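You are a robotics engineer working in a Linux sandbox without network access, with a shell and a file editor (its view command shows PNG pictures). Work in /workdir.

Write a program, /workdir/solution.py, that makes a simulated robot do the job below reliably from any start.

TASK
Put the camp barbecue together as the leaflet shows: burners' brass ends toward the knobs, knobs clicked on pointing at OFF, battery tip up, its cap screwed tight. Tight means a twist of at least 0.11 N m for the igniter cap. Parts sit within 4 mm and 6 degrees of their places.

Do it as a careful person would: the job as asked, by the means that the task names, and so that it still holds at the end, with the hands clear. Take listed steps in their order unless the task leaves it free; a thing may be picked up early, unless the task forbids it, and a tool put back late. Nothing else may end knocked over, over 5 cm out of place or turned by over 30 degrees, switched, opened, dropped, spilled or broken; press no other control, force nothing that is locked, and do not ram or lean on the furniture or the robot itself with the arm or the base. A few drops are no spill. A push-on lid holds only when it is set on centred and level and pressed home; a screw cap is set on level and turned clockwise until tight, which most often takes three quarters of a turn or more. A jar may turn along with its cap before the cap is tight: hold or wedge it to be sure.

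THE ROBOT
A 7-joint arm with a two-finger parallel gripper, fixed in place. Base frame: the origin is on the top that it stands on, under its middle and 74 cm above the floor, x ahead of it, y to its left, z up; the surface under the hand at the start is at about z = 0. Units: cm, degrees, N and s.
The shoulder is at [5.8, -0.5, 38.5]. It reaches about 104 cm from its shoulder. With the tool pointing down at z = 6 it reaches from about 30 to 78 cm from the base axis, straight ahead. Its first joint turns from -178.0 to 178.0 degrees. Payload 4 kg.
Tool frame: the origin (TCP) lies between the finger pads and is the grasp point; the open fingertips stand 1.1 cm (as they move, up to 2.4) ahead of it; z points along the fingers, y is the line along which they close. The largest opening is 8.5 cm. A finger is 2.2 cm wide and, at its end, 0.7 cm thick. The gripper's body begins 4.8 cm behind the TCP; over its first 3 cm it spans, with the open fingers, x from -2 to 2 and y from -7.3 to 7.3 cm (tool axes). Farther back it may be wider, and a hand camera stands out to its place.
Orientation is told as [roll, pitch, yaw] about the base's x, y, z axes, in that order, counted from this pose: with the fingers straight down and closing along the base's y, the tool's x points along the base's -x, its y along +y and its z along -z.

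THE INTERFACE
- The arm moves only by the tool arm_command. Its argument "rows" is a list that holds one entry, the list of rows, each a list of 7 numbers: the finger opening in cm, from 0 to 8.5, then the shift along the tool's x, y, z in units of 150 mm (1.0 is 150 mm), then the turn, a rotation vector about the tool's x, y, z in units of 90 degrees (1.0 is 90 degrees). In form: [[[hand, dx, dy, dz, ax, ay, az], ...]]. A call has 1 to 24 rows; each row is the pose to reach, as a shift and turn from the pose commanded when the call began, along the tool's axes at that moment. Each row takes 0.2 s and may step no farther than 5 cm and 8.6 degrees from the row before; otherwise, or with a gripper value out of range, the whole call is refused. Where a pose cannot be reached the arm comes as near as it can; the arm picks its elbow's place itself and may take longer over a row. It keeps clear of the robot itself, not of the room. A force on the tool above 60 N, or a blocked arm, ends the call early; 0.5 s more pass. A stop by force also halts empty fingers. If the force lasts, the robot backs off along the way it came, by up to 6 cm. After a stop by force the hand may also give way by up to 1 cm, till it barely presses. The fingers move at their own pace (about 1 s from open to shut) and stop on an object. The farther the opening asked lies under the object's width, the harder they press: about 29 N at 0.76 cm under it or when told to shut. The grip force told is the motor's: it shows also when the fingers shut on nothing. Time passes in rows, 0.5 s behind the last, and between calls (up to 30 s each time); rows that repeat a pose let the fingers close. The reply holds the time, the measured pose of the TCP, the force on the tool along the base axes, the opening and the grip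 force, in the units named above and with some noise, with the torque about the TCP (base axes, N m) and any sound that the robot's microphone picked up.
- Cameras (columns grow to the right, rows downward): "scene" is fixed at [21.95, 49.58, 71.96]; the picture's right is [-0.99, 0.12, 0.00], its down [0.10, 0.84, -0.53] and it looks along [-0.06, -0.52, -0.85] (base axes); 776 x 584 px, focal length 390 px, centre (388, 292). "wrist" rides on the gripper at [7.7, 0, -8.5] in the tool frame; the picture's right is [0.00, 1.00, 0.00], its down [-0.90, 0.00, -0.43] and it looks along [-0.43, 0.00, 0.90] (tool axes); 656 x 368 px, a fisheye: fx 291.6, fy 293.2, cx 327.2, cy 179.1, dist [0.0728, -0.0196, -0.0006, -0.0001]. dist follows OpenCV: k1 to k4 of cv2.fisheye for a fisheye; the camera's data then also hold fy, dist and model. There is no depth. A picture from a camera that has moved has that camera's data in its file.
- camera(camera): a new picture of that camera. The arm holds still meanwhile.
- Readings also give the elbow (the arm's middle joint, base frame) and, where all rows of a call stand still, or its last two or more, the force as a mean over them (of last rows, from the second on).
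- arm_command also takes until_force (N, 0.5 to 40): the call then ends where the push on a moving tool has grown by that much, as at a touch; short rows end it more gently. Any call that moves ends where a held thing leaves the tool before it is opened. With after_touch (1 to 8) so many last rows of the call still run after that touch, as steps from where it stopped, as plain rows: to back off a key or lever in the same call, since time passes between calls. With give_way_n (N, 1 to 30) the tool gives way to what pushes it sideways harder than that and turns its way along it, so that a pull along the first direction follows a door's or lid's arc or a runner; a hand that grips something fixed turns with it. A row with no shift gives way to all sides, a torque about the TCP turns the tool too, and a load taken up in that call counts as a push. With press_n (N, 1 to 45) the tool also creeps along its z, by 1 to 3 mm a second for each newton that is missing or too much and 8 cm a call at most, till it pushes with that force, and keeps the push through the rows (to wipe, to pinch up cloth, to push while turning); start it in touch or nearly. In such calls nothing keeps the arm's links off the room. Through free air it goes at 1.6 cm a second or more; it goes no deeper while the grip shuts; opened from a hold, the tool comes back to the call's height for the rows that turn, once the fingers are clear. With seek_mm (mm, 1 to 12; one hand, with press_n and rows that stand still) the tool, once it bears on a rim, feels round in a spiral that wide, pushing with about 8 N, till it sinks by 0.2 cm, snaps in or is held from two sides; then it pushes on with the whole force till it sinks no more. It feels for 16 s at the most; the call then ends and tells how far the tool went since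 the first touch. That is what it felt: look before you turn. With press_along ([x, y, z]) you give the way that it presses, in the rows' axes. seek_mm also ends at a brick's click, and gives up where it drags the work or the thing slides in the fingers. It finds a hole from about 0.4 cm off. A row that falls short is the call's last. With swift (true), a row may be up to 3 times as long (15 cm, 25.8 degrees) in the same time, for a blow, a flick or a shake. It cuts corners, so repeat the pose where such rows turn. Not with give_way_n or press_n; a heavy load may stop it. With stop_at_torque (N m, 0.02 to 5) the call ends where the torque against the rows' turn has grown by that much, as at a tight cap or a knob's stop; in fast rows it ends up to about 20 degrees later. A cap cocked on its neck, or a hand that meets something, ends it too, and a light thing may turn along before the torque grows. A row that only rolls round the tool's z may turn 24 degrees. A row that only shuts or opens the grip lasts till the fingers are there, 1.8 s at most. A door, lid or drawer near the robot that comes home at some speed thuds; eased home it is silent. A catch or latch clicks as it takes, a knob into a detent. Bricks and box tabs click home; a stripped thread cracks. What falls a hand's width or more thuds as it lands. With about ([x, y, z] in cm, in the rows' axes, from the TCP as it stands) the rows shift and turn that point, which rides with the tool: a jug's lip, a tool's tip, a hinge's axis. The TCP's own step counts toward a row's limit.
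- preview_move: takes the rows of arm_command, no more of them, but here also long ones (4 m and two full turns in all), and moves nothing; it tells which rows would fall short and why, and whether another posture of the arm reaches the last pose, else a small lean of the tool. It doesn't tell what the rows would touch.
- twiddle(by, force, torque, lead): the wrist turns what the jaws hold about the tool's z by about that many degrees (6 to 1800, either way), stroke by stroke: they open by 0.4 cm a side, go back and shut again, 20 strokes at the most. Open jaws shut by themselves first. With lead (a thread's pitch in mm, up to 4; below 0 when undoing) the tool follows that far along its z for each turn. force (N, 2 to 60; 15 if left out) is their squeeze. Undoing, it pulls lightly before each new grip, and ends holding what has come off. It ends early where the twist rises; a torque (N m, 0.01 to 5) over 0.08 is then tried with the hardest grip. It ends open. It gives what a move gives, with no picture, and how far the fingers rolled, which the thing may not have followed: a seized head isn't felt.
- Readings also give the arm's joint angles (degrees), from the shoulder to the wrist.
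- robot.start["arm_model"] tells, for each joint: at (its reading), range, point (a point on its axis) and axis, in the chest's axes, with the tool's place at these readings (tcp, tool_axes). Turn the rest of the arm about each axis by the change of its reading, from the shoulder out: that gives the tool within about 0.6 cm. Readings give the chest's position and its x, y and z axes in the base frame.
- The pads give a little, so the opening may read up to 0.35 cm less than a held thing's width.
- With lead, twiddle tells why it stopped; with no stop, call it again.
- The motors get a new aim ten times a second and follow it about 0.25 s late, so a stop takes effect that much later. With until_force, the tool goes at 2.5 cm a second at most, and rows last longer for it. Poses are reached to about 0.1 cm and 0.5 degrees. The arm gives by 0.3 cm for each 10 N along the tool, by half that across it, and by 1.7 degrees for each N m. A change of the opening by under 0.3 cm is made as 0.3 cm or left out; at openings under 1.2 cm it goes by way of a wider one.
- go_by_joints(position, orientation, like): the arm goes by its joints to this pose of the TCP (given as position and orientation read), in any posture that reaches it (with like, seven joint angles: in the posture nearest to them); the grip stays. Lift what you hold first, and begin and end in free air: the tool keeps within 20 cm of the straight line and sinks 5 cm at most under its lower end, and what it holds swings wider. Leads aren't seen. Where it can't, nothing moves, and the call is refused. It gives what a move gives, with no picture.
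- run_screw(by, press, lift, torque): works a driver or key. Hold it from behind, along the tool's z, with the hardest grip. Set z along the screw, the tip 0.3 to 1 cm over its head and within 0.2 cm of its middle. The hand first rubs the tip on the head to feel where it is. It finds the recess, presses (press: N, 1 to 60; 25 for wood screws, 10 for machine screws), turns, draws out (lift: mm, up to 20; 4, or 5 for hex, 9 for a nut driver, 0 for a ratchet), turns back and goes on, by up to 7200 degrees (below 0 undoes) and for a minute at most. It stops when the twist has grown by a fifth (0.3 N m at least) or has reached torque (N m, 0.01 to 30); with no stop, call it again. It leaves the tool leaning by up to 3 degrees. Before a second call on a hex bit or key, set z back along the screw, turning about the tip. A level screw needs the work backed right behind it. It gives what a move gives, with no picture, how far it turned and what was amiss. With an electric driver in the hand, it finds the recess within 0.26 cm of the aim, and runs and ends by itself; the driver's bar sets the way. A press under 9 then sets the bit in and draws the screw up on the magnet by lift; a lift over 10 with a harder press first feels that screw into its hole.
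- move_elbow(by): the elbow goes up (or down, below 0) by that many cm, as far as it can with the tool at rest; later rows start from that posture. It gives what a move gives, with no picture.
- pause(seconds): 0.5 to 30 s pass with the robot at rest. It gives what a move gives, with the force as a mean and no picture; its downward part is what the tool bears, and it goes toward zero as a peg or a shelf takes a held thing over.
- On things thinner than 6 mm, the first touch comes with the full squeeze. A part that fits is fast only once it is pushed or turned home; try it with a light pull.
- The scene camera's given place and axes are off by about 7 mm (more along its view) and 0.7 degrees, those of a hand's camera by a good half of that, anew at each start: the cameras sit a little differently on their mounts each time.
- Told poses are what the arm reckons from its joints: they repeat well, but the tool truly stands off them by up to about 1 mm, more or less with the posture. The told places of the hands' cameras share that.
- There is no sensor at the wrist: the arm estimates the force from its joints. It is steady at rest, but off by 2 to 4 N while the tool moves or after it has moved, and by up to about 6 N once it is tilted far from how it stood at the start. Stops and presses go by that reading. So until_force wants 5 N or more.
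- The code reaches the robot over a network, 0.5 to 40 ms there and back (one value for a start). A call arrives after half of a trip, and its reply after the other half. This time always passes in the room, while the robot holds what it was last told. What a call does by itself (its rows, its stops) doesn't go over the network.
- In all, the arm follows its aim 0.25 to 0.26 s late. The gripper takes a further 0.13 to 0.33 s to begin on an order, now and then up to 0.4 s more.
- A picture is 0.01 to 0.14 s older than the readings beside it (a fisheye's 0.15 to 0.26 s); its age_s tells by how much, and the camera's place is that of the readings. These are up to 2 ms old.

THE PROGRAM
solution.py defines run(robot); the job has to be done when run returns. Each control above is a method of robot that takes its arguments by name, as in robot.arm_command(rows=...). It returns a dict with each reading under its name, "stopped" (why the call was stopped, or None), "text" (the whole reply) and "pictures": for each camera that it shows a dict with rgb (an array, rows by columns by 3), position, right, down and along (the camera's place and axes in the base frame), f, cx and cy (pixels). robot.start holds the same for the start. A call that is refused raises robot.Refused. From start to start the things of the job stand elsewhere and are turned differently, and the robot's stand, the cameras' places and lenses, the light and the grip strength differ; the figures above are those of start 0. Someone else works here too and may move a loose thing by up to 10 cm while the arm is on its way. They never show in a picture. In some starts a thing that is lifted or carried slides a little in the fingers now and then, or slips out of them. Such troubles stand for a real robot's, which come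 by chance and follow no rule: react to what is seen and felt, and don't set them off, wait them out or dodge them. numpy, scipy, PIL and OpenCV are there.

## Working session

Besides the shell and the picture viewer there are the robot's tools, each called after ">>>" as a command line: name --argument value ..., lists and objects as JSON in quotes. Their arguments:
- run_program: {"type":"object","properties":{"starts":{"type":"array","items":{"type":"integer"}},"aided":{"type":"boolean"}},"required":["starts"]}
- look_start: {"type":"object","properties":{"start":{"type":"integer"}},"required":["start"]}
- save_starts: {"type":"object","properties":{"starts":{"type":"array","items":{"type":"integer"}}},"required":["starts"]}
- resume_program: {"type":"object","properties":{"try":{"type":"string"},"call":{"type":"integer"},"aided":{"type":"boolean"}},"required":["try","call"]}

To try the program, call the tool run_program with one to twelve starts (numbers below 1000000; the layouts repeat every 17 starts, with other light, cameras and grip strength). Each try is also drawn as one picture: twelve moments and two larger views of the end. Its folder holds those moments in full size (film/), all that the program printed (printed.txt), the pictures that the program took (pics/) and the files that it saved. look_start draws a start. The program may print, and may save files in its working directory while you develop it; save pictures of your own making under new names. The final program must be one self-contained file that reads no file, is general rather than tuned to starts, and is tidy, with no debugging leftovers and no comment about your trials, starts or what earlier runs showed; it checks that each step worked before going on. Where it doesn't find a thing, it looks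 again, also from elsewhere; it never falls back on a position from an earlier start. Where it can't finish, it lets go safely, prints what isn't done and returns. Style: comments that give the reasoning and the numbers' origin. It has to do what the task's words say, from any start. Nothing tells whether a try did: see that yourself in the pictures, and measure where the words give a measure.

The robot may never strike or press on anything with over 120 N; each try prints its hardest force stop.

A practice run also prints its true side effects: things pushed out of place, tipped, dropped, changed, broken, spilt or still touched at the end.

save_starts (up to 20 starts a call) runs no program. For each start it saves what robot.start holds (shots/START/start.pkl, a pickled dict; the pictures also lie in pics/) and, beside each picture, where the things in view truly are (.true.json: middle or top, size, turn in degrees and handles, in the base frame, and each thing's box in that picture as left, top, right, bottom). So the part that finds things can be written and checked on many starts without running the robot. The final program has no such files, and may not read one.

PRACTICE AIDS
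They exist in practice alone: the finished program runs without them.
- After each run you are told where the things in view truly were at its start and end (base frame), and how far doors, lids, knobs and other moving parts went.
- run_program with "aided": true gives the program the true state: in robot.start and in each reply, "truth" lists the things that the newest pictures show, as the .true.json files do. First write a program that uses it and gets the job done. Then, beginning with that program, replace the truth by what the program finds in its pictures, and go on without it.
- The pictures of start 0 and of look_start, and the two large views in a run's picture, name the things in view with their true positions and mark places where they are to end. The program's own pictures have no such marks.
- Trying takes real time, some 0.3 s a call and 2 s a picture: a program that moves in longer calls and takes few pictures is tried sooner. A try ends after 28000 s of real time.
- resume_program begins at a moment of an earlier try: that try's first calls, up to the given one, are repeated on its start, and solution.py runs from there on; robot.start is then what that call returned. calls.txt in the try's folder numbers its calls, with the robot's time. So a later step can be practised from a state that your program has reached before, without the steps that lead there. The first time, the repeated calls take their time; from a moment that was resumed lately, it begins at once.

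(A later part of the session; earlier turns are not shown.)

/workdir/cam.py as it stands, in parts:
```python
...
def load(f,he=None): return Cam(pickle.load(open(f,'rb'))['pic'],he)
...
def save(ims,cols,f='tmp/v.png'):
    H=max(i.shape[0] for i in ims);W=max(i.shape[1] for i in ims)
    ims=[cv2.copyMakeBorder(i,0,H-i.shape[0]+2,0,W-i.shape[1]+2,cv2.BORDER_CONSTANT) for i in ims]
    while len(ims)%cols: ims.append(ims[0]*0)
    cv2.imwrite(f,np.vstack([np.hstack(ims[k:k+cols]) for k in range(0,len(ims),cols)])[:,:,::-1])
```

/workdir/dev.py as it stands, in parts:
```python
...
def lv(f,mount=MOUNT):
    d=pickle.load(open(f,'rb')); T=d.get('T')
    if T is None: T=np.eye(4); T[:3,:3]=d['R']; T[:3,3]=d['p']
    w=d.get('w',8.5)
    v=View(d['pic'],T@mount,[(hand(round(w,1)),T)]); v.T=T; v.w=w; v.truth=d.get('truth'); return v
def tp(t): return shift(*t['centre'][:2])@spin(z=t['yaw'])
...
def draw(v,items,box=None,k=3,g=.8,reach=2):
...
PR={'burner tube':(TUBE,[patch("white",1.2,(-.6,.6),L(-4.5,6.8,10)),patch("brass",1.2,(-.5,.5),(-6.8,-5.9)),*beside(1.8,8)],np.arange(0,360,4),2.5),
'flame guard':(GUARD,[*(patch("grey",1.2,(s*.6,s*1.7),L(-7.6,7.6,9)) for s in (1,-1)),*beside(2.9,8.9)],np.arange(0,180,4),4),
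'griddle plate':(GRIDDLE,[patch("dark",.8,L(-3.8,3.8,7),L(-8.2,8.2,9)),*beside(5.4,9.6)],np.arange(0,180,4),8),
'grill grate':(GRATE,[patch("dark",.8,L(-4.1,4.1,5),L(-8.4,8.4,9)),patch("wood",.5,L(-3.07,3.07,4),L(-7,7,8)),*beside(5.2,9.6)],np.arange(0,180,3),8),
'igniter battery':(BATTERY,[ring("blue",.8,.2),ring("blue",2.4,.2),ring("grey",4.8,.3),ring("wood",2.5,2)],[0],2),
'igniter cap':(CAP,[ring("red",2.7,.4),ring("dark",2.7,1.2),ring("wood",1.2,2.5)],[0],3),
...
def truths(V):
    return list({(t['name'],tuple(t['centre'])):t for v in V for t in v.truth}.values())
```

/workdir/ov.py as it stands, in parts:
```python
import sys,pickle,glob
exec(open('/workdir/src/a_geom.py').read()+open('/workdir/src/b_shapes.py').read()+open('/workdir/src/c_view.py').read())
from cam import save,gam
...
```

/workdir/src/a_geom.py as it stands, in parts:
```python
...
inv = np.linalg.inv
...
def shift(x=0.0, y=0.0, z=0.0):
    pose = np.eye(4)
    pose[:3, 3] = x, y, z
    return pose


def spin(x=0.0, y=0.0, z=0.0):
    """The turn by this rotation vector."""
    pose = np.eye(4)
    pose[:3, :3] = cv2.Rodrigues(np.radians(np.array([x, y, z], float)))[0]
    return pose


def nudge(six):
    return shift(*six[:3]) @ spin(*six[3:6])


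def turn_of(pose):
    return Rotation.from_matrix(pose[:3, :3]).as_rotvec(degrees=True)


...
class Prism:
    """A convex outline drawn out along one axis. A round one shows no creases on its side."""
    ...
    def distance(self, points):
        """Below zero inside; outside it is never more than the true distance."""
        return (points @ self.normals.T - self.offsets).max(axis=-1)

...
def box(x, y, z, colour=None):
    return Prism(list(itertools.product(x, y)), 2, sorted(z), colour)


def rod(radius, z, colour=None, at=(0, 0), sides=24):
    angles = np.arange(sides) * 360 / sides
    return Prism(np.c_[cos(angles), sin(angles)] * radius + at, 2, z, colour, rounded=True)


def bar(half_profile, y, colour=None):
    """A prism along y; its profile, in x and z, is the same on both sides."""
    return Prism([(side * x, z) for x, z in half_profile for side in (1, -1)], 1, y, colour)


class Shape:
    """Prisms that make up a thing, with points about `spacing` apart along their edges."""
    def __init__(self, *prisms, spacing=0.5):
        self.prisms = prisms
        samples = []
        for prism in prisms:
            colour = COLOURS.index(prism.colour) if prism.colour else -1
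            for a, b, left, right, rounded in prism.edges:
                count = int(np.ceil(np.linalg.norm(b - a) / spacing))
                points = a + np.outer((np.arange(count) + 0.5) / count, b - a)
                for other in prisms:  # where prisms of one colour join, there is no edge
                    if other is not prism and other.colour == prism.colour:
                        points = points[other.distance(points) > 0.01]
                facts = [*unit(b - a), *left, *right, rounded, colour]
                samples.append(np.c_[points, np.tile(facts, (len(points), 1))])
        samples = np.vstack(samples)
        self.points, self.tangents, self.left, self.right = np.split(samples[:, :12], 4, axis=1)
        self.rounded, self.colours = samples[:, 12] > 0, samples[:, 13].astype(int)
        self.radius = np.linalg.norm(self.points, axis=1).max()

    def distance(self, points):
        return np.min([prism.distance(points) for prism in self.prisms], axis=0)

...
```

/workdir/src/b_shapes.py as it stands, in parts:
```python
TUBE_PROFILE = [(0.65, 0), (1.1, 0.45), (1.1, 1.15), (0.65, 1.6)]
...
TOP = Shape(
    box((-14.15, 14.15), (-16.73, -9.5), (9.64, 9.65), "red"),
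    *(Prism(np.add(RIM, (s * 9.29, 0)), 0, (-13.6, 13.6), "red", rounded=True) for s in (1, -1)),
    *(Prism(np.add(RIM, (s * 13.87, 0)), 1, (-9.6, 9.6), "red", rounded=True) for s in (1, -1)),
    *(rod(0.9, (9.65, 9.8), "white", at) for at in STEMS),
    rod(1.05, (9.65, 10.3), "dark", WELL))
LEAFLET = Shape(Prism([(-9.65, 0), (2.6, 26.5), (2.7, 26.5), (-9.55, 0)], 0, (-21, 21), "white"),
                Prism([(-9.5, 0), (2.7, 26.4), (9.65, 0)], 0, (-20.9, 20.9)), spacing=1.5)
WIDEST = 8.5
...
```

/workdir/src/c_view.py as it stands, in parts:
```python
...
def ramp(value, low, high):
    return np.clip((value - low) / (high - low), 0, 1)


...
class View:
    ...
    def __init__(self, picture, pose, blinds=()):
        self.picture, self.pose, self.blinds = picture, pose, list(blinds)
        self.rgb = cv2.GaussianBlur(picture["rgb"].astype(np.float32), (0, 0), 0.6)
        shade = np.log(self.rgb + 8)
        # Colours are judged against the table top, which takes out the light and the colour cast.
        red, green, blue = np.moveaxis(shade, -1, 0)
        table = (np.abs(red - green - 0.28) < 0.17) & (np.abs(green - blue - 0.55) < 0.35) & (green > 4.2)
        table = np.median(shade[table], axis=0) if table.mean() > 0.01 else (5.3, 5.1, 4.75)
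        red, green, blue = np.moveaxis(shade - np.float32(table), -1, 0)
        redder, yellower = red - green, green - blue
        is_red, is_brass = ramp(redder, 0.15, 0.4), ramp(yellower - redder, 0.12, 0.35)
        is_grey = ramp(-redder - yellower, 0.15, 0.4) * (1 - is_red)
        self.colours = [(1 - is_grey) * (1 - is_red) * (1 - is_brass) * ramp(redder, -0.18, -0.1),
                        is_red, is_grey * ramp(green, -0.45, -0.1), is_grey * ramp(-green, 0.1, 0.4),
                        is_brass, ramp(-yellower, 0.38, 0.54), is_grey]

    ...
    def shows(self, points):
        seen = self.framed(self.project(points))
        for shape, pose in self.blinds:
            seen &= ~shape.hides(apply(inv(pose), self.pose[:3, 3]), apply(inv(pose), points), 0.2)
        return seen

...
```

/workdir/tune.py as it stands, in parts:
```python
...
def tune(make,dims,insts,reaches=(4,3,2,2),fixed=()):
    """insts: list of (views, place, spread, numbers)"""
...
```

View /workdir/tmp/v.png

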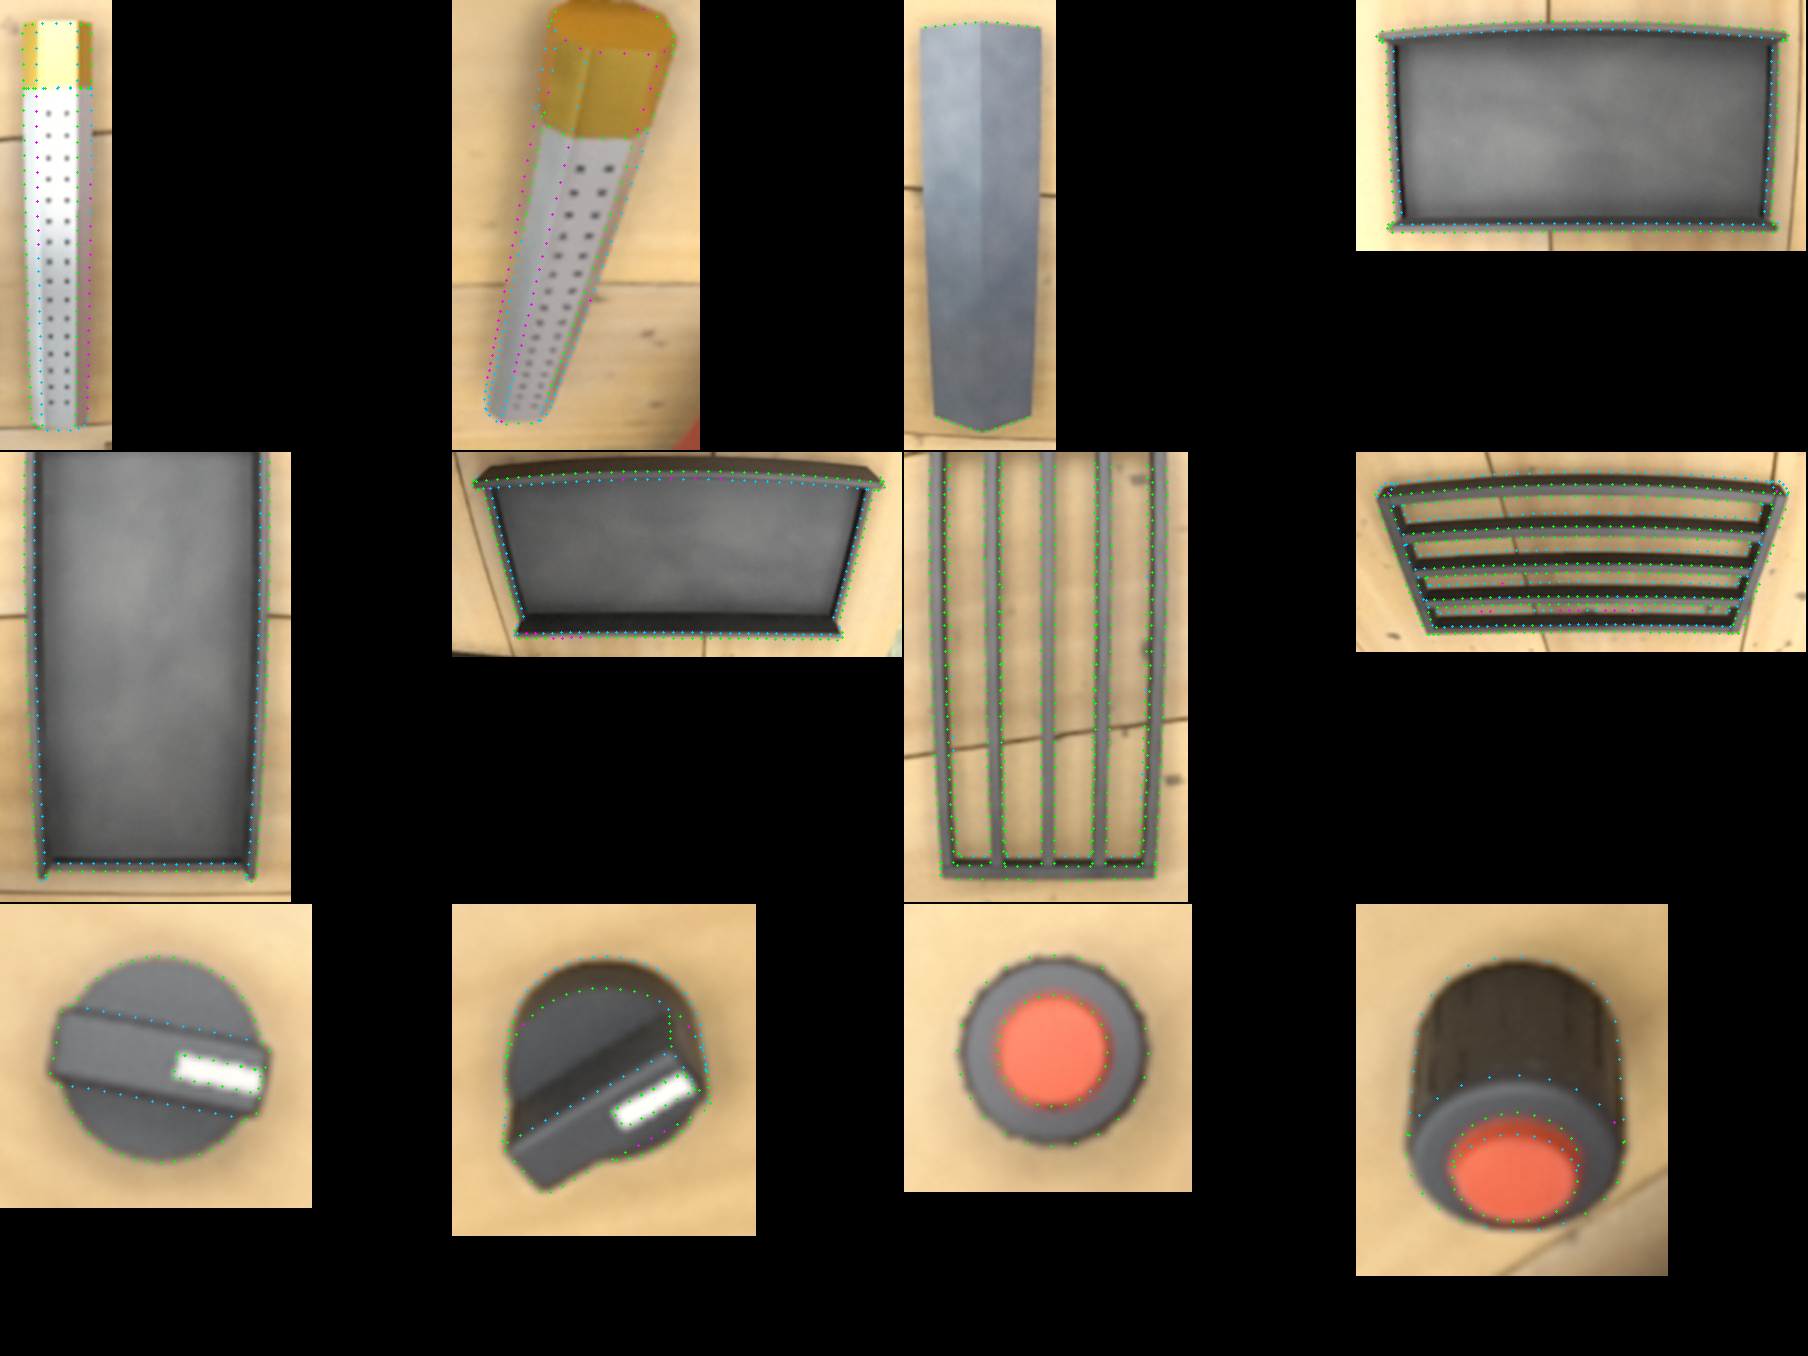

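```bash
cd /workdir; python - <<'E'
s=open('/workdir/src/a_geom.py').read()
s=s.replace('''                    if other is not prism and other.colour == prism.colour:
                        points = points[other.distance(points) > 0.01]
''','''                    if other is not prism and other.colour == prism.colour:
                        for way in (2 * left - right, 2 * right - left):
                            points = points[other.distance(points + 0.01 * way) > 0]
''')
open('/workdir/src/a_geom.py','w').write(s)
s=open('/workdir/src/c_view.py').read()
s=s.replace("is_grey = ramp(-redder - yellower, 0.15, 0.4) * (1 - is_red)","is_grey = np.maximum(ramp(-redder - yellower, 0.15, 0.4), ramp(-green, 0.8, 1.15)) * (1 - is_red)")
open('/workdir/src/c_view.py','w').write(s)
E
cat > t.py <<'E'
from tune import *
cal=pickle.load(open('tmp/cal.pkl','rb')); INST=pickle.load(open('tmp/inst.pkl','rb')); B4,M4=pickle.load(open('tmp/cal4.pkl','rb'))
VV={d:[lv(f'{d}/s{i}.pkl',M) for i in (3,4,5,6,7,8,9)] for d,(B,M) in cal.items()}
for d in VV:
    for v in VV[d]: v.blinds.append((BARBECUE,cal[d][0]))
V4=[lv(f,M4) for f in glob.glob('runs/007_start4/[kctgp]*.pkl')]
for v in V4: v.blinds.append((BARBECUE,B4))
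def insts(name):
    I=[]
    for V,P in [(VV[d],P) for d,P in INST[name]]+[(V4,tp(t)) for t in truths(V4) if t['name']==name]:
        V=[v for v in V if v.shows(P[None,:3,3])[0] and np.linalg.norm(v.pose[:3,3]-P[:3,3])<(60 if name=='leaflet' else 48)]
        if V: I.append([V,(lambda P:lambda n,v:P@shift(n[0],n[1])@spin(z=n[2]))(P),np.array([.5,.5,3]),np.zeros(3)])
    return I
def tube(w,h,a,b,l,m):
    p=[(a,0),(w,b),(w,h-b),(a,h)]; return Shape(bar(p,(m,l),"white"),bar(p,(-l,m),"brass"))
tune(tube,dict(w=1.1,h=1.6,a=.6,b=.5,l=7.3,m=-5.3),insts('burner tube'))
tune(lambda w,h,e,l:Shape(bar([(w,0),(w,e),(0.01,h)],(-l,l),"grey")),dict(w=2.2,h=2.1,e=.9,l=8.1),insts('flame guard'))
tune(lambda w,l,h,e,t,u:Shape(box((-w,w),(-l,l),(0,.4),"dark"),*(box((s*(w-t),s*w),(-l,l),(0,h),"dark") for s in (1,-1)),*(box((-w,w),(s*(l-u),s*l),(0,e),"dark") for s in (1,-1))),dict(w=4.4,l=8.8,h=2.2,e=1.2,t=.35,u=.35),insts('griddle plate'))
tune(lambda p,t,l,h,u:Shape(*(box((x*p-t,x*p+t),(-l,l),(0,h),"dark") for x in range(-2,3)),*(box((-2*p-t,2*p+t),(s*(l-u),s*l),(0,h),"dark") for s in (1,-1))),dict(p=2.05,t=.27,l=8.8,h=1.1,u=.6),insts('grill grate'))
tune(lambda r,a,b:Shape(rod(r,(0,a),"blue"),rod(r,(a,b-.02)),rod(r,(b-.02,b),"grey")),dict(r=.7,a=3.2,b=4.85),insts('igniter battery'))
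tune(lambda r,h,s,t:Shape(rod(r,(0,h),"dark"),rod(s,(h,t),"red")),dict(r=1.5,h=2.6,s=.85,t=3),insts('igniter cap'))
tune(lambda r,h,w,l,t,a,b,c:Shape(rod(r,(0,h),"dark"),box((-w,w),(-l,l),(h,t),"dark"),box((-a,a),(b,c),(t,t+.02),"white"),spacing=.25),dict(r=1.7,h=1.2,w=.6,l=1.6,t=2.68,a=.18,b=.25,c=1.55),insts('gas knob'))
tune(lambda w,a,h:Shape(Prism([(-9.65,0),(a,h),(a+.1,h),(-9.55,0)],0,(-w,w),"white"),spacing=1.5),dict(w=21,a=2.6,h=26.5),insts('leaflet'),(10,8,6,4,3,2),('h',))
E
python t.py
```

```text
w=1.08(0.01) h=1.58(0.01) a=0.62(0.01) b=0.53(0.02) l=7.30(0.01) m=-5.22(0.01) rms 0.42
w=2.20(0.01) h=2.09(0.02) e=0.90(0.01) l=8.09(0.01) rms 0.31
w=4.36(0.01) l=8.76(0.01) h=2.11(0.02) e=1.15(0.03) t=0.24(0.02) u=0.20(0.04) rms 0.34
p=2.07(0.00) t=0.24(0.00) l=8.79(0.01) h=0.97(0.01) u=0.57(0.02) rms 0.31
r=0.67(0.01) a=3.33(0.07) b=4.73(0.04) rms 0.34
r=1.50(0.01) h=2.61(0.02) s=0.83(0.01) t=2.91(0.03) rms 0.34
r=1.69(0.00) h=1.12(0.02) w=0.55(0.01) l=1.64(0.01) t=2.67(0.01) a=0.20(0.01) b=0.28(0.02) c=1.56(0.02) rms 0.32
w=21.07(0.10) a=3.32(0.39) h=26.50(0.00) rms 0.36
```

```bash
cd /workdir; python - <<'E'
s=open('/workdir/src/b_shapes.py').read()
j=s.index('STEMS =')
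s='''TUBE_PROFILE = [(0.62, 0), (1.09, 0.5), (1.09, 1.08), (0.62, 1.58)]
TUBE = Shape(bar(TUBE_PROFILE, (-5.22, 7.3), "white"), bar(TUBE_PROFILE, (-7.3, -5.22), "brass"))
GUARD = Shape(*(Prism([(s * x, z) for x, z in sheet], 1, (-8.1, 8.1), "grey") for s in (1, -1)
                for sheet in ([(2.2, 0), (2.2, 0.9), (2.05, 0.9), (2.05, 0)],
                              [(2.2, 0.9), (0, 2.1), (0, 1.93), (2.2, 0.73)])))
GRIDDLE = Shape(box((-4.37, 4.37), (-8.77, 8.77), (0, 0.4), "dark"),
                *(box((s * 4.08, s * 4.37), (-8.77, 8.77), (0, 2.13), "dark") for s in (1, -1)),
                *(box((-4.37, 4.37), (s * 8.5, s * 8.77), (0, 1.15), "dark") for s in (1, -1)))
GRATE = Shape(*(box((x - 0.24, x + 0.24), (-8.79, 8.79), (0.05, 1.03), "dark")
                for x in np.linspace(-4.14, 4.14, 5)),
              *(box((-4.38, 4.38), (s * 8.22, s * 8.79), (0.05, 1.03), "dark") for s in (1, -1)))
BATTERY = Shape(rod(0.69, (0, 3.3), "blue"), rod(0.69, (3.3, 4.76)), rod(0.69, (4.76, 4.78), "grey"))
CAP = Shape(rod(1.5, (0, 2.6), "dark"), rod(0.83, (2.6, 2.92), "red"))
KNOB = Shape(rod(1.69, (0, 1.13), "dark"), box((-0.56, 0.56), (-1.64, 1.64), (1.13, 2.67), "dark"),
             box((-0.2, 0.2), (0.28, 1.56), (2.67, 2.69), "white"), spacing=0.25)
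'''+s[j:]
s=s.replace("(2.6, 26.5), (2.7, 26.5)","(3.3, 26.5), (3.4, 26.5)").replace("(2.7, 26.4)","(3.4, 26.4)")
open('/workdir/src/b_shapes.py','w').write(s)
E
ls runs/0{09,10,11,12,13,14,17}_start4/*.pkl | xargs -n1 basename | tr '\n' ' '
cat > t.py <<'E'
from dev import *
B4,M4=pickle.load(open('tmp/cal4.pkl','rb')); ims=[]
H={'burner tube':.8,'flame guard':1.05,'griddle plate':1.1,'grill grate':.55,'igniter battery':2.5,'igniter cap':1.5,'gas knob':1.35}
for r in ('009','010','011','012','013','014','017'):
  for f in sorted(glob.glob(f'runs/{r}_start4/*.pkl')):
    v=lv(f,M4)
    if v.picture.get('model')!='fisheye' or not v.truth: continue
    t=min((t for t in v.truth if t['name'] in H),key=lambda t:np.linalg.norm(np.array(t['centre'])-v.T[:3,3]))
    if np.linalg.norm(np.array(t['centre'])-v.T[:3,3])>4.9 or t['tilt']>3 or 'w' not in pickle.load(open(f,'rb')): continue
    P=shift(*t['centre'])@spin(z=t['yaw'])@shift(z=-H[t['name']]); sh=PR[t['name']][0]
    G=inv(v.T)@P; P0=v.T@shift(.2,0,.3)@G
    n,q=fit(sh,[v],lambda n,v:v.T@nudge(n)@inv(v.T)@P0,[.5,.1,.5,1,3,1],(12,8,5,3,2))
    E=inv(v.T)@v.T@nudge(n)@inv(v.T)@P0@inv(P)@v.T
    Pf=v.T@nudge(n)@inv(v.T)@P0; e=v.T[:3,:3].T@(Pf[:3,3]-P[:3,3])
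    nb,qb=fit(TOP,[v],lambda n,v:B4@shift(n[0],n[1])@spin(z=n[2]),[.3,.3,1],(5,3,2))
    print(r,f.split('/')[-1][:-4],t['name'][-6:],f'w{v.w:.1f} z{P[2,3]:.1f}',e,turn_of(E).round(1),round(q,2),' B',nb,round(qb,2))
    if f[-5] in 'ce' and len(ims)<0: ims.append(draw(v,[(sh,Pf)],k=2))
E
python t.py
```

```text
t0a.pkl t0b.pkl t0c.pkl t0d.pkl t0e.pkl t0f.pkl t0g.pkl t1a.pkl t1b.pkl t1c.pkl t1d.pkl t1e.pkl t1f.pkl t1g.pkl t2a.pkl t2b.pkl t2c.pkl t2d.pkl t2e.pkl t2f.pkl t2g.pkl g0a.pkl g0b.pkl g0c.pkl g0d.pkl g0e.pkl g0f.pkl g0g.pkl g1a.pkl g1b.pkl g1c.pkl g1d.pkl g1e.pkl g1f.pkl g1g.pkl g2a.pkl g2b.pkl g2c.pkl g2d.pkl g2e.pkl g2f.pkl g2g.pkl pa.pkl pb.pkl pc.pkl pd.pkl pe.pkl pf.pkl pg.pkl p0.pkl p1.pkl p2.pkl p3.pkl p4.pkl p5.pkl p6.pkl p7.pkl p8.pkl p9.pkl d0.pkl d1.pkl d2.pkl d3.pkl d4.pkl d5.pkl d6.pkl d7.pkl d8.pkl ra.pkl rb.pkl rc.pkl rd.pkl re.pkl rf.pkl rg.pkl s0.pkl s1.pkl b0.pkl b1.pkl b2.pkl b3.pkl b4.pkl b5.pkl b6.pkl w0.pkl w1.pkl w2.pkl c0.pkl c1.pkl c2.pkl c3.pkl c4.pkl c5.pkl c6.pkl c7.pkl c8.pkl k0a.pkl k0b.pkl k0c.pkl k0d.pkl k0e.pkl k0f.pkl k1a.pkl k1b.pkl k1c.pkl k1d.pkl k1e.pkl k1f.pkl k2a.pkl k2b.pkl k2c.pkl k2d.pkl k2e.pkl k2f.pkl 009 t0b r tube w2.2 z0.0 [-0.04  0.03 -0.07] [-0.1  0.  -0.3] 0.38  B [0. 0. 0.] 0.0
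009 t0c r tube w2.2 z6.0 [-0.06 -0.04 -0.07] [-0.   0.1 -0.2] 0.39  B [ 0.2  -0.15  0.16] 0.16
009 t0d r tube w2.2 z14.2 [ 0.05 -0.02 -0.1 ] [-0.1  0.5 -0.2] 0.41  B [0.01 0.01 0.12] 0.37
009 t0e r tube w2.2 z5.8 [-0.04  0.   -0.21] [-0.1 -1.3 -0.2] 0.45  B [ 0.05 -0.01 -0.12] 0.33
009 t0f r tube w3.0 z4.4 [-0.01  0.03 -0.1 ] [-0.1  0.  -0.2] 0.44  B [ 0.03 -0.   -0.23] 0.36
009 t1b r tube w2.2 z0.0 [-0.05 -0.01 -0.1 ] [0.1 0.1 0. ] 0.44  B [0. 0. 0.] 0.0
009 t1c r tube w2.2 z6.0 [ 0.01  0.08 -0.09] [-0.1  0.4 -0. ] 0.4  B [ 0.13 -0.06  0.11] 0.22
009 t1f r tube w3.0 z4.4 [-0.03  0.04 -0.13] [-0.3 -0.2 -0.1] 0.29  B [-0.01  0.02 -0.09] 0.45
009 t2b r tube w2.2 z0.0 [-0.06  0.01 -0.16] [-0.1 -0.4  0.1] 0.4  B [0. 0. 0.] 0.0
009 t2c r tube w2.2 z6.0 [-0.03  0.01 -0.13] [-0.  -0.1  0. ] 0.39  B [ 0.02 -0.18 -0.03] 0.15
009 t2f r tube w3.0 z4.4 [-0.02  0.02 -0.23] [-0.2 -1.4 -0.1] 0.27  B [-0.08  0.06 -0.01] 0.4
010 g0b  guard w4.4 z0.1 [0.01 0.03 0.01] [-0.1  0.2  0.1] 0.62  B [0. 0. 0.] 0.0
010 g0c  guard w4.4 z6.0 [-0.02  0.02 -0.05] [-0.1  0.   0.1] 0.64  B [0. 0. 0.] 0.0
010 g0d  guard w4.4 z14.3 [-0.02  0.06 -0.1 ] [-0.2  0.4  0.2] 0.33  B [-0.04  0.02  0.12] 0.34
010 g0e  guard w4.4 z8.4 [ 0.1   0.03 -0.07] [-0.1 -0.3  0.2] 0.14  B [0.02 0.15 0.02] 0.41
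010 g0f  guard w5.2 z6.7 [ 0.22  0.04 -0.08] [-0.1 -0.4  0.1] 0.1  B [ 0.02  0.1  -0.48] 0.36
010 g1b  guard w4.4 z0.1 [ 0.01  0.01 -0.01] [ 0.1  0.2 -0. ] 0.62  B [0. 0. 0.] 0.0
010 g1c  guard w4.4 z5.5 [-0.    0.02 -0.06] [0.  0.1 0.2] 0.66  B [0. 0. 0.] 0.0
010 g1f  guard w5.2 z6.7 [ 0.21  0.08 -0.06] [-0.1 -0.3 -0.1] 0.11  B [-0.04  0.15 -0.01] 0.35
010 g2b  guard w4.4 z0.1 [-0.04 -0.04  0.  ] [0.2 0.2 0.2] 0.58  B [0. 0. 0.] 0.0
010 g2c  guard w4.4 z6.0 [ 0.02  0.02 -0.07] [0.1 0.1 0.2] 0.61  B [0. 0. 0.] 0.0
010 g2f r tube w5.2 z4.4 [-0.02  0.03 -0.29] [-0.4 -1.6  0.1] 0.29  B [-0.07 -0.02  0.18] 0.36
011 p0  plate w0.3 z0.0 [-0.04  0.06 -0.07] [-0.3  0.1  0. ] 0.59  B [0. 0. 0.] 0.0
011 p1  plate w0.3 z0.8 [ 0.01  0.03 -0.02] [-0.2 -0.3 -0.3] 0.6  B [0. 0. 0.] 0.0
011 p2  plate w0.3 z1.4 [-0.05  0.04 -0.03] [-0.1 -0.3 -0.3] 0.58  B [0. 0. 0.] 0.0
011 p3  plate w0.3 z2.2 [-0.05  0.04  0.02] [-0.1 -0.3 -0.3] 0.58  B [0. 0. 0.] 0.0
011 p4  plate w0.3 z2.9 [ 0.01 -0.01  0.03] [-0.1 -0.2 -0.3] 0.58  B [-0.06  0.   -0.14] 0.03
011 p5  plate w0.3 z3.5 [-0.05  0.06 -0.07] [-0.2 -0.2 -0.3] 0.56  B [-0.08  0.   -0.22] 0.12
011 p6  plate w0.3 z13.8 [-0.01  0.06  0.04] [-0.1 -0.3 -0.4] 0.52  B [-0.05  0.09  0.07] 0.41
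011 p7  plate w0.3 z13.7 [-0.07  0.13 -0.05] [-0.1  0.3  0.2] 0.19  B [-0.06  0.06 -0.05] 0.42
011 p8  plate w0.3 z9.9 [-0.08  0.12 -0.09] [-0.1 -0.1 -0.2] 0.31  B [-0.08  0.08  0.17] 0.39
012 d2  grate w1.4 z0.0 [0.   0.07 0.03] [ 0.  -0.1  0.2] 0.7  B [0. 0. 0.] 0.0
012 d3  grate w1.4 z0.0 [-0.06  0.04 -0.08] [ 0.  -0.   0.3] 0.68  B [0. 0. 0.] 0.0
012 rb  grate w4.6 z0.1 [0.01 0.07 0.04] [0.2 0.3 0. ] 0.64  B [0. 0. 0.] 0.0
012 rc  grate w4.6 z6.0 [-0.04  0.05 -0.01] [0.1 0.1 0. ] 0.59  B [0. 0. 0.] 0.0
012 rd  grate w4.6 z14.4 [-0.    0.02  0.01] [-0.1  0.  -0.2] 0.26  B [-0.    0.06  0.24] 0.24
012 re  grate w4.6 z11.0 [-0.06 -0.03 -0.02] [-0.1  0.2 -0.2] 0.2  B [-0.08 -0.    0.16] 0.29
012 rf  grate w5.4 z9.2 [ 0.02 -0.03  0.03] [ 0.   0.1 -0.1] 0.12  B [-0.05  0.01  0.2 ] 0.2
013 b2 attery w3.5 z0.0 [-0.14  0.07  0.31] [-0.   2.1  0. ] 0.59  B [0. 0. 0.] 0.0
013 b3 attery w1.4 z0.0 [-0.    0.05 -0.04] [-0.3 -0.3  0. ] 0.58  B [0. 0. 0.] 0.0
013 b4 attery w1.4 z11.2 [ 0.43  0.04 -0.19] [-0.3  3.2  0. ] 0.31  B [-0.05 -0.01  0.08] 0.37
013 b5 attery w1.4 z7.4 [ 0.05  0.01 -0.05] [-0.  0.  0.] 0.3  B [-0.03 -0.02 -0.05] 0.28
014 c2 er cap w3.0 z0.0 [-0.08 -0.02 -0.03] [ 0.1 -4.7 -0. ] 0.53  B [0. 0. 0.] 0.0
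014 c3 er cap w3.0 z12.4 [-0.01  0.06 -0.06] [-0.  -0.9  0. ] 0.44  B [-0.01  0.01 -0.05] 0.32
014 c4 er cap w3.0 z10.3 [ 0.01 -0.01  0.1 ] [ 0.1 -0.   0. ] 0.58  B [-0.01 -0.   -0.  ] 0.29
014 c5 er cap w4.5 z10.2 [-0.02  0.09 -0.07] [-0.4 -3.7  0. ] 0.48  B [ 0.08 -0.03 -0.06] 0.39
014 c6 er cap w4.5 z10.1 [ 0.04  0.06 -0.07] [-0.1 -3.7  0. ] 0.47  B [ 0.08  0.02 -0.1 ] 0.38
014 c7 er cap w4.5 z10.0 [ 0.16  0.07 -0.12] [-0.1  1.8  0. ] 0.53  B [ 0.1  -0.   -0.16] 0.36
014 c8 er cap w4.5 z9.9 [-0.05  0.05 -0.05] [-0.2 -3.9  0. ] 0.47  B [ 0.06 -0.04 -0.1 ] 0.39
017 k0b s knob w1.2 z0.0 [-0.28  0.01  0.42] [-0.  -1.8 -0.1] 0.06  B [0. 0. 0.] 0.0
017 k0c s knob w1.2 z11.8 [ 0.03 -0.01  0.31] [ 0.1 -0.4  0. ] 0.09  B [ 0.01  0.03 -0.13] 0.25
017 k0d s knob w1.2 z10.0 [-0.06 -0.01  0.12] [ 0.  -0.2  0. ] 0.22  B [-0.08  0.02  0.22] 0.22
017 k0e s knob w1.2 z9.8 [0.02 0.   0.15] [-0.  -0.1 -0. ] 0.19  B [-0.03  0.    0.11] 0.24
017 k1b s knob w1.2 z0.0 [0.07 0.05 0.77] [-0.2 -0.7  0.1] 0.13  B [-0.   -0.18 -0.06] 0.15
017 k1c s knob w1.2 z11.8 [ 0.   -0.03  0.28] [ 0.1 -0.5 -0. ] 0.08  B [-0.07 -0.01  0.39] 0.22
017 k1d s knob w1.2 z10.8 [-0.02  0.05  0.01] [-0.2 -0.3 -0.1] 0.18  B [-0.06 -0.01  0.3 ] 0.21
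017 k1e s knob w1.2 z9.8 [-0.    0.01  0.15] [-0.1 -0.1  0. ] 0.19  B [ 0.11  0.02 -0.39] 0.21
017 k2b s knob w1.2 z0.1 [-0.23  0.02  0.34] [-0.1 -1.2  0. ] 0.15  B [0. 0. 0.] 0.0
017 k2c s knob w1.2 z11.8 [-0.01  0.02  0.1 ] [-0.1 -0.1 -0. ] 0.2  B [-0.05 -0.07  0.01] 0.13
017 k2d s knob w1.2 z11.0 [-0.01  0.03  0.06] [-0.2 -0.1  0. ] 0.19  B [ 0.02 -0.01 -0.28] 0.13
017 k2e s knob w1.2 z11.0 [0.   0.05 0.09] [-0.2 -0.2  0. ] 0.2  B [ 0.   -0.01 -0.3 ] 0.13
```

```bash
cd /workdir; cat > t.py <<'E'
from dev import *
B4,M4=pickle.load(open('tmp/cal4.pkl','rb')); ims=[]
H={'burner tube':.8,'flame guard':1.05,'griddle plate':1.1,'grill grate':.55,'igniter battery':2.5,'igniter cap':1.5,'gas knob':1.35}
for r,n in (('017','k0b'),('017','k1c'),('013','b4'),('014','c3'),('010','g0d'),('011','p7'),('012','rd'),('009','t0d')):
    v=lv(f'runs/{r}_start4/{n}.pkl',M4)
    t=min((t for t in v.truth if t['name'] in H),key=lambda t:np.linalg.norm(np.array(t['centre'])-v.T[:3,3]))
    P=shift(*t['centre'])@spin(z=t['yaw'])@shift(z=-H[t['name']]); sh=PR[t['name']][0]
    ims.append(draw(v,[(sh,P)],(245,170,405,330),2.8,.7) if len(ims)<4 else draw(v,[(sh,P),(TOP,B4)],(140,0,516,368),1.2))
save(ims,4)
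E
python t.py
```

```text
(no output)
```

View /workdir/tmp/v.png

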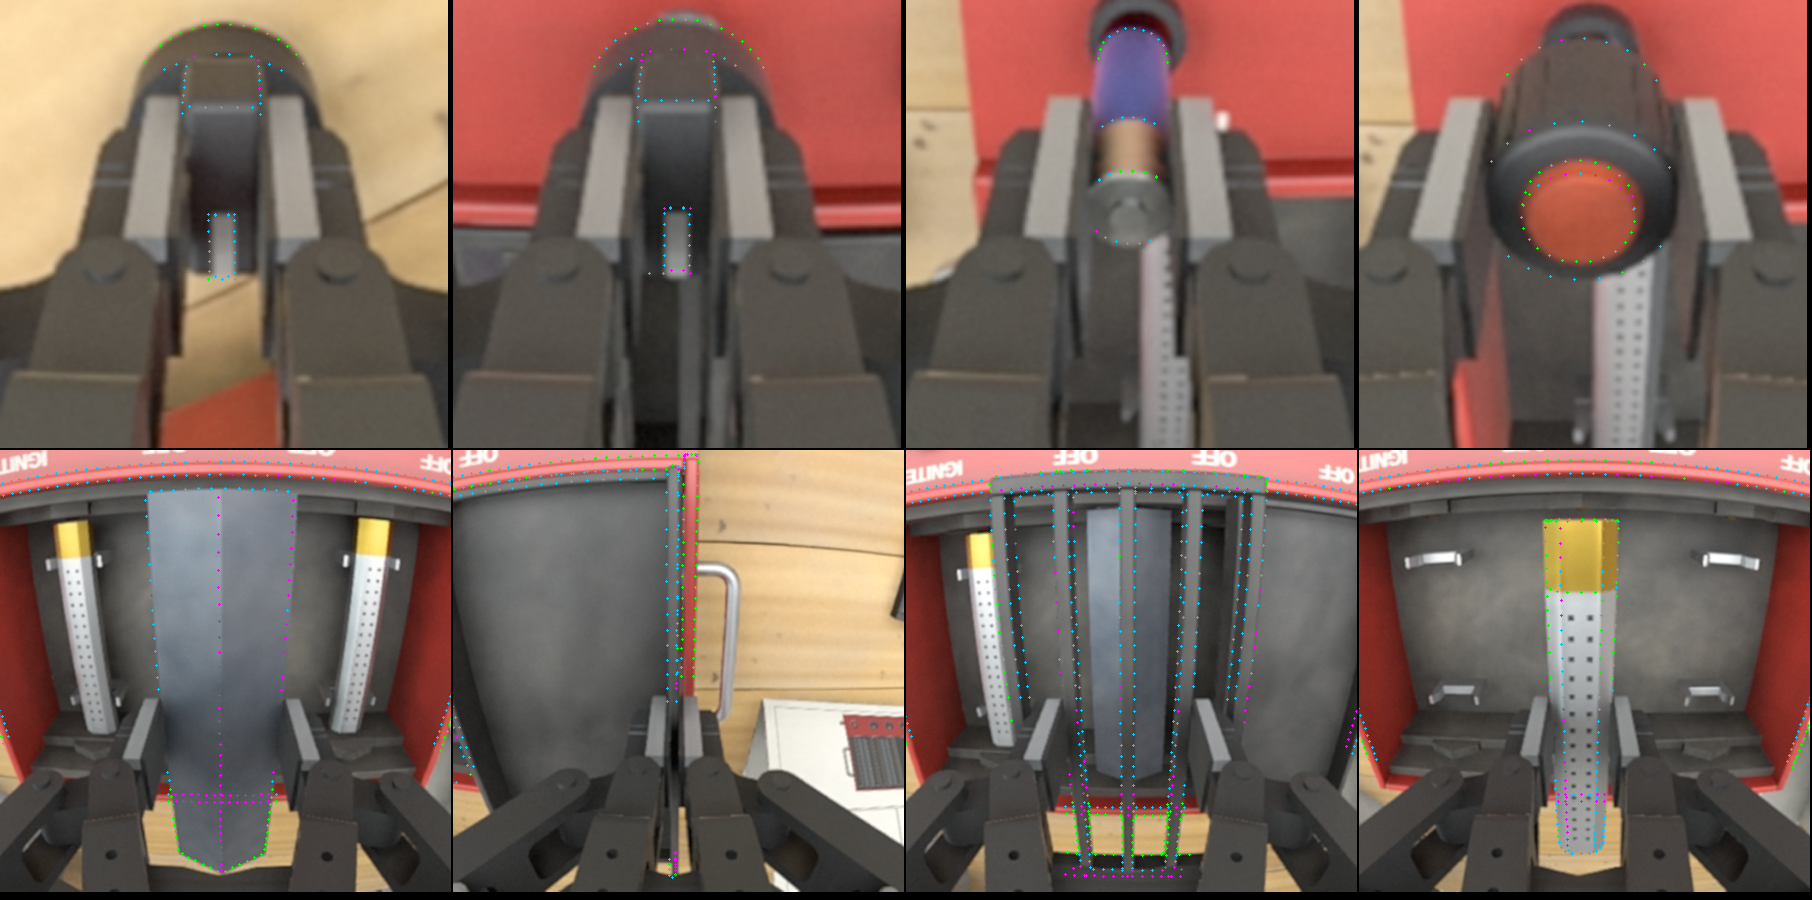

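```bash
cd /workdir; for i in 1 2 4 6 7 9; do echo "--$i"; cat old/e$i.py | cut -c1-220; done; cat runs/015_start4/printed.txt | cut -c1-260 | tail -5;  tail -12 runs/017_start4/printed.txt | cut -c1-260
```

```text
--1
def run(robot):
    a=Arm(robot); tr=robot.start['truth']
    B=tpose(things(tr,'camp barbecue')[0])@shift(y=3.6)
    n=0
    for t,x in zip(things(tr,'burner tube')[::-1],(0,-9,9)):
        P=tpose(t)@shift(z=.8)
        for flip in (90,-90):
            G=shift(z=1.85)@spin(z=flip)@DOWN
            goal=B@shift(x,0,5.25)@spin(y=-np.sign(x)*8)@G
            if a.chain.solve(P@G) is not None and a.chain.solve(goal) is not None: break
        a.grip(3.6)
        a.travel(shift(z=6)@P@G); a.say('over'); a.snap(f't{n}a')
        a.settle(shift(z=2)@P@G); a.move(P@G,step=.5,until_force=8); a.say('down')
        a.grip(0); a.say('shut'); a.snap(f't{n}b')
        a.move(shift(z=6)@P@G,step=2); a.snap(f't{n}c')
        a.travel(raised(goal,17)); a.say('hover'); a.snap(f't{n}d')
        a.settle(shift(z=1.5)@goal); a.say('near'); a.snap(f't{n}e')
        a.move(shift(z=-.8)@goal,step=.2,until_force=6); a.say('touch'); a.rest(); a.say('rest')
        print('goal',goal[:3,3])
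        a.grip(3.0); a.say('open'); a.snap(f't{n}f')
        a.move(raised(a.aim,17),step=2); a.say('up'); tt=a.snap(f't{n}g')
        for u in things(tt,'burner tube'): print(u, (inv(B)@np.r_[u['centre'],1])[:3])
        n+=1
--2
START=4
def put(a,B,P,S,Gs,opening,release,name,tag,hover=17):
    for G in Gs:
        if all(a.chain.solve(T) is not None for T in (P@G,S@G,raised(P@G,22))): break
    else: print('no grasp'); return
    goal=S@G
    a.grip(opening)
    a.travel(shift(z=6)@P@G); a.snap(f'{tag}a')
    a.settle(shift(z=2.5)@P@G); a.move(P@G,step=.5,until_force=8); a.say('down')
    a.grip(0); a.say('shut'); a.snap(f'{tag}b')
    a.move(shift(z=6)@P@G,step=2); a.rest(); a.say('lift'); tell(a.snap(f'{tag}c'),name,B)
    a.travel(raised(goal,hover)); a.say('hover'); a.snap(f'{tag}d')
    a.settle(shift(z=2)@goal); tell(a.snap(f'{tag}e'),name,B)
    a.move(shift(z=-.8)@goal,step=.2,until_force=6); a.rest(); a.say('rest')
    print('goal',goal[:3,3])
    a.grip(release); a.snap(f'{tag}f')
    a.move(raised(a.aim,20),step=2); tell(a.snap(f'{tag}g'),name,B)
def run(robot):
    a=Arm(robot); tr=truth0()
    B=tpose(things(tr,'camp barbecue')[0])@shift(y=3.6)
    for n,(t,x) in enumerate(zip(things(tr,'flame guard')[::-1],(0,-9,9))):
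        P=tpose(t)
        if abs(wrap(t['yaw']-135))>90: P=P@spin(z=180)
        put(a,B,P,B@shift(x,0,6.65)@spin(y=-np.sign(x)*5),[shift(z=2.4)@spin(z=f)@DOWN for f in (90,-90)],5.6,5.2,'flame guard',f'g{n}')
    P=tpose(things(tr,'griddle plate')[0])
    put(a,B,P,B@shift(-9,0,9.25),[shift(x=-4.2,z=1.25)@spin(z=90)@spin(y=-p)@shift(z=2.4)@DOWN for p in (0,5,10,15,20)],1.8,1.4,'griddle plate','p')
    P=tpose(things(tr,'grill grate')[0])@spin(z=180)
    put(a,B,P,B@shift(0,0,9.25),[shift(z=.3)@spin(z=90)@spin(y=-p)@shift(z=2.2)@DOWN for p in (0,5,10,15,20,25)],5.45,5.35,'grill grate','r')
--4
def run(robot):
    a=Arm(robot); tr=truth0()
    B=tpose(things(tr,'camp barbecue')[0])@shift(y=3.6)
    name='grill grate'
    P=tpose(things(tr,name)[0])@spin(z=180)
    put(a,B,P,B@shift(0,0,9.2),[shift(z=.15+1.1*np.sin(np.radians(p)))@spin(z=90)@spin(y=p)@shift(z=2.2)@DOWN for p in (5,10,15,20,25)],5.45,5.35,'grill grate','r')
    P=tpose(things(tr,name)[1]); c=P[:3,3]
    az=np.degrees(np.arctan2(c[1],c[0]-6)); u=spin(z=az)[:3,0]
    pt=c-u*2.5
    def tool(pt,tilt,z): return shift(pt[0],pt[1],z)@spin(z=az+180)@spin(y=tilt)@DOWN@shift(1.1,0,-2.4)
    tilt=next(t for t in range(10,61,5) if a.chain.solve(tool(pt+u*.5,t,1)) is not None)
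    print('tilt',tilt)
    a.grip(1.3)
    a.swing(tool(pt-u*12,tilt,14)); a.snap('d0'); a.snap('s0','scene')
    a.move(tool(pt,tilt,3.5)); a.rest(); a.say('over'); a.snap('d1'); a.snap('s1','scene')
    a.move(tool(pt,tilt,.3),step=.25,until_force=6); a.rest(); a.say('touch'); print((a.pose@shift(-1.1,0,2.4))[:3,3])
    a.move(shift(z=-.5)@a.aim,step=.25); a.rest(); a.say('press'); a.snap('d2')
    d=(B@[-28,-12,0,1])[:3]-c; d[2]=0
    T=a.aim
    for k in range(1,6):
        a.move(shift(*d*k/5)@T,step=1); a.rest(); a.say('drag'); tell(a.snap(f'd{k+2}'),name,B)
    a.move(shift(z=8)@a.aim); tell(a.snap(f'd8'),name,B)
--6
START=4
def run(robot):
    a=Arm(robot); tr=truth0()
    B=tpose(things(tr,'camp barbecue')[0])@shift(y=3.6)
    H=spin(z=90)@DOWN
    W=B@shift(10.4,-13.1,10.4)
    a.grip(4.6)
    name='igniter cap'
    P=shift(*things(tr,name)[0]['centre'][:2])@spin(z=135)
    G=shift(z=2.35+.9)@H
    a.travel(shift(z=10)@P@G); a.snap('c0'); a.settle(shift(z=3.5)@P@G); a.snap('c1')
    a.move(P@G,step=1,until_force=6); a.rest(); a.say('down'); a.grip(0); a.say('shut'); a.snap('c2')
    a.move(shift(z=14)@P@G)
    a.settle(W@shift(z=2)@G); tell(a.snap('c3'),name,B)
    a.move(W@shift(z=-1.5)@G,step=.2,until_force=6); a.rest(); a.say('on'); tell(a.snap('c4'),name,B)
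    for i in range(4):
        a.note(robot.twiddle(by=180,force=20,torque=.15,lead=2)); a.aim=a.pose; a.say('tw'); print(a.o['text'].split('\n')[0:2], a.o['stopped']); tell(a.snap(f'c{5+i}'),name,B)
        if a.o['stopped']: break
--7
START=4
def run(robot):
    a=Arm(robot); tr=truth0()
    B=tpose(things(tr,'camp barbecue')[0])@shift(y=3.6)
    name='igniter cap'
    for i in range(4):
        a.note(robot.twiddle(by=180,force=20,torque=.15,lead=2)); a.aim=a.pose; a.say('tw'); tell(a.snap(f'c{5+i}'),name,B)
        if a.o['stopped'] or a.o['fingers rolled']<170: break
    print(a.o['text'])
--9
START=4
def run(robot):
    a=Arm(robot); tr=truth0()
    B=tpose(things(tr,'camp barbecue')[0])@shift(y=3.6)
    name='gas knob'
    a.move(raised(a.aim,20))
    for n,(t,x,err) in enumerate(zip(things(tr,name),(-10.5,-4,2.5),(0,.15,.3))):
        P=tpose(t); S=B@shift(x+err,-13.1,9.86)
        for f in (90,-90):
            G=shift(z=2.4+1.6)@spin(z=f)@DOWN
            if a.chain.solve(P@G) is not None: break
        a.grip(2.6)
        a.travel(shift(z=10)@P@G); a.snap(f'k{n}a'); a.settle(shift(z=2)@P@G)
        a.move(shift(z=-.6)@P@G,step=.2,until_force=6); a.rest(); a.say('down')
        T=shift(z=.15)@a.aim; a.move(T); a.grip(0); a.say('shut'); a.snap(f'k{n}b'); G[2,3]=a.pose[2,3]
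        a.move(raised(a.aim,17)); a.swing(raised(S@G,19)); a.settle(shift(z=2)@S@G); tell(a.snap(f'k{n}c'),name,B)
        a.move(shift(z=-1)@S@G,step=.2,until_force=6); a.rest(); a.say('on'); tell(a.snap(f'k{n}d'),name,B)
        for F in (8,14,20,28):
            a.move(a.aim,hold=4,press_n=F); print(F,[l for l in a.o['text'].split('\n')[13:]]); tell(a.snap(f'k{n}e')[::-1][:9],name,B)
        a.grip(2.2); a.move(raised(a.aim,19)); a.rest(); tell(a.snap(f'k{n}f'),name,B)
chest position: [0.02, -0.0, 38.49]
chest axes: [[1.0, 0.0, 0.0], [0.0, 1.0, 0.0], [0.0, 0.0, 1.0]]
fingers rolled: 144.0
strokes: 3
stopped: the twist at the wrist rose to the torque asked for
20 []
    gas knob [  2.83 -13.08  12.3 ] 135.0 0 [10.9, 13.6]
    gas knob [ -3.96 -13.08  11.2 ] 135.0 0 [9.8, 12.5]
    gas knob [-10.47 -13.08  11.2 ] 135.0 0 [9.8, 12.5]
  stop t577 p[51.83 10.51 14.52] e[ 0.01  0.   -0.  ] er[-0.07 -0.07  0.  ] F[-9.1 -2.7 28.2] M[-0.16  0.22 -0.08] w1.2 g41.9 q[ 12  41  -1 101   2  38  31]  
28 []
    gas knob [  2.83 -13.08  12.3 ] 135.0 0 [10.9, 13.6]
    gas knob [ -3.96 -13.08  11.2 ] 135.0 0 [9.8, 12.5]
    gas knob [-10.47 -13.08  11.2 ] 135.0 0 [9.8, 12.5]
    gas knob [-10.47 -13.08  11.2 ] 135.0 0 [9.8, 12.5]
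    gas knob [ -3.96 -13.08  11.2 ] 135.0 0 [9.8, 12.5]
    gas knob [  3.68 -13.64  11.7 ] 149.0 48 [9.1, 14.2]
```

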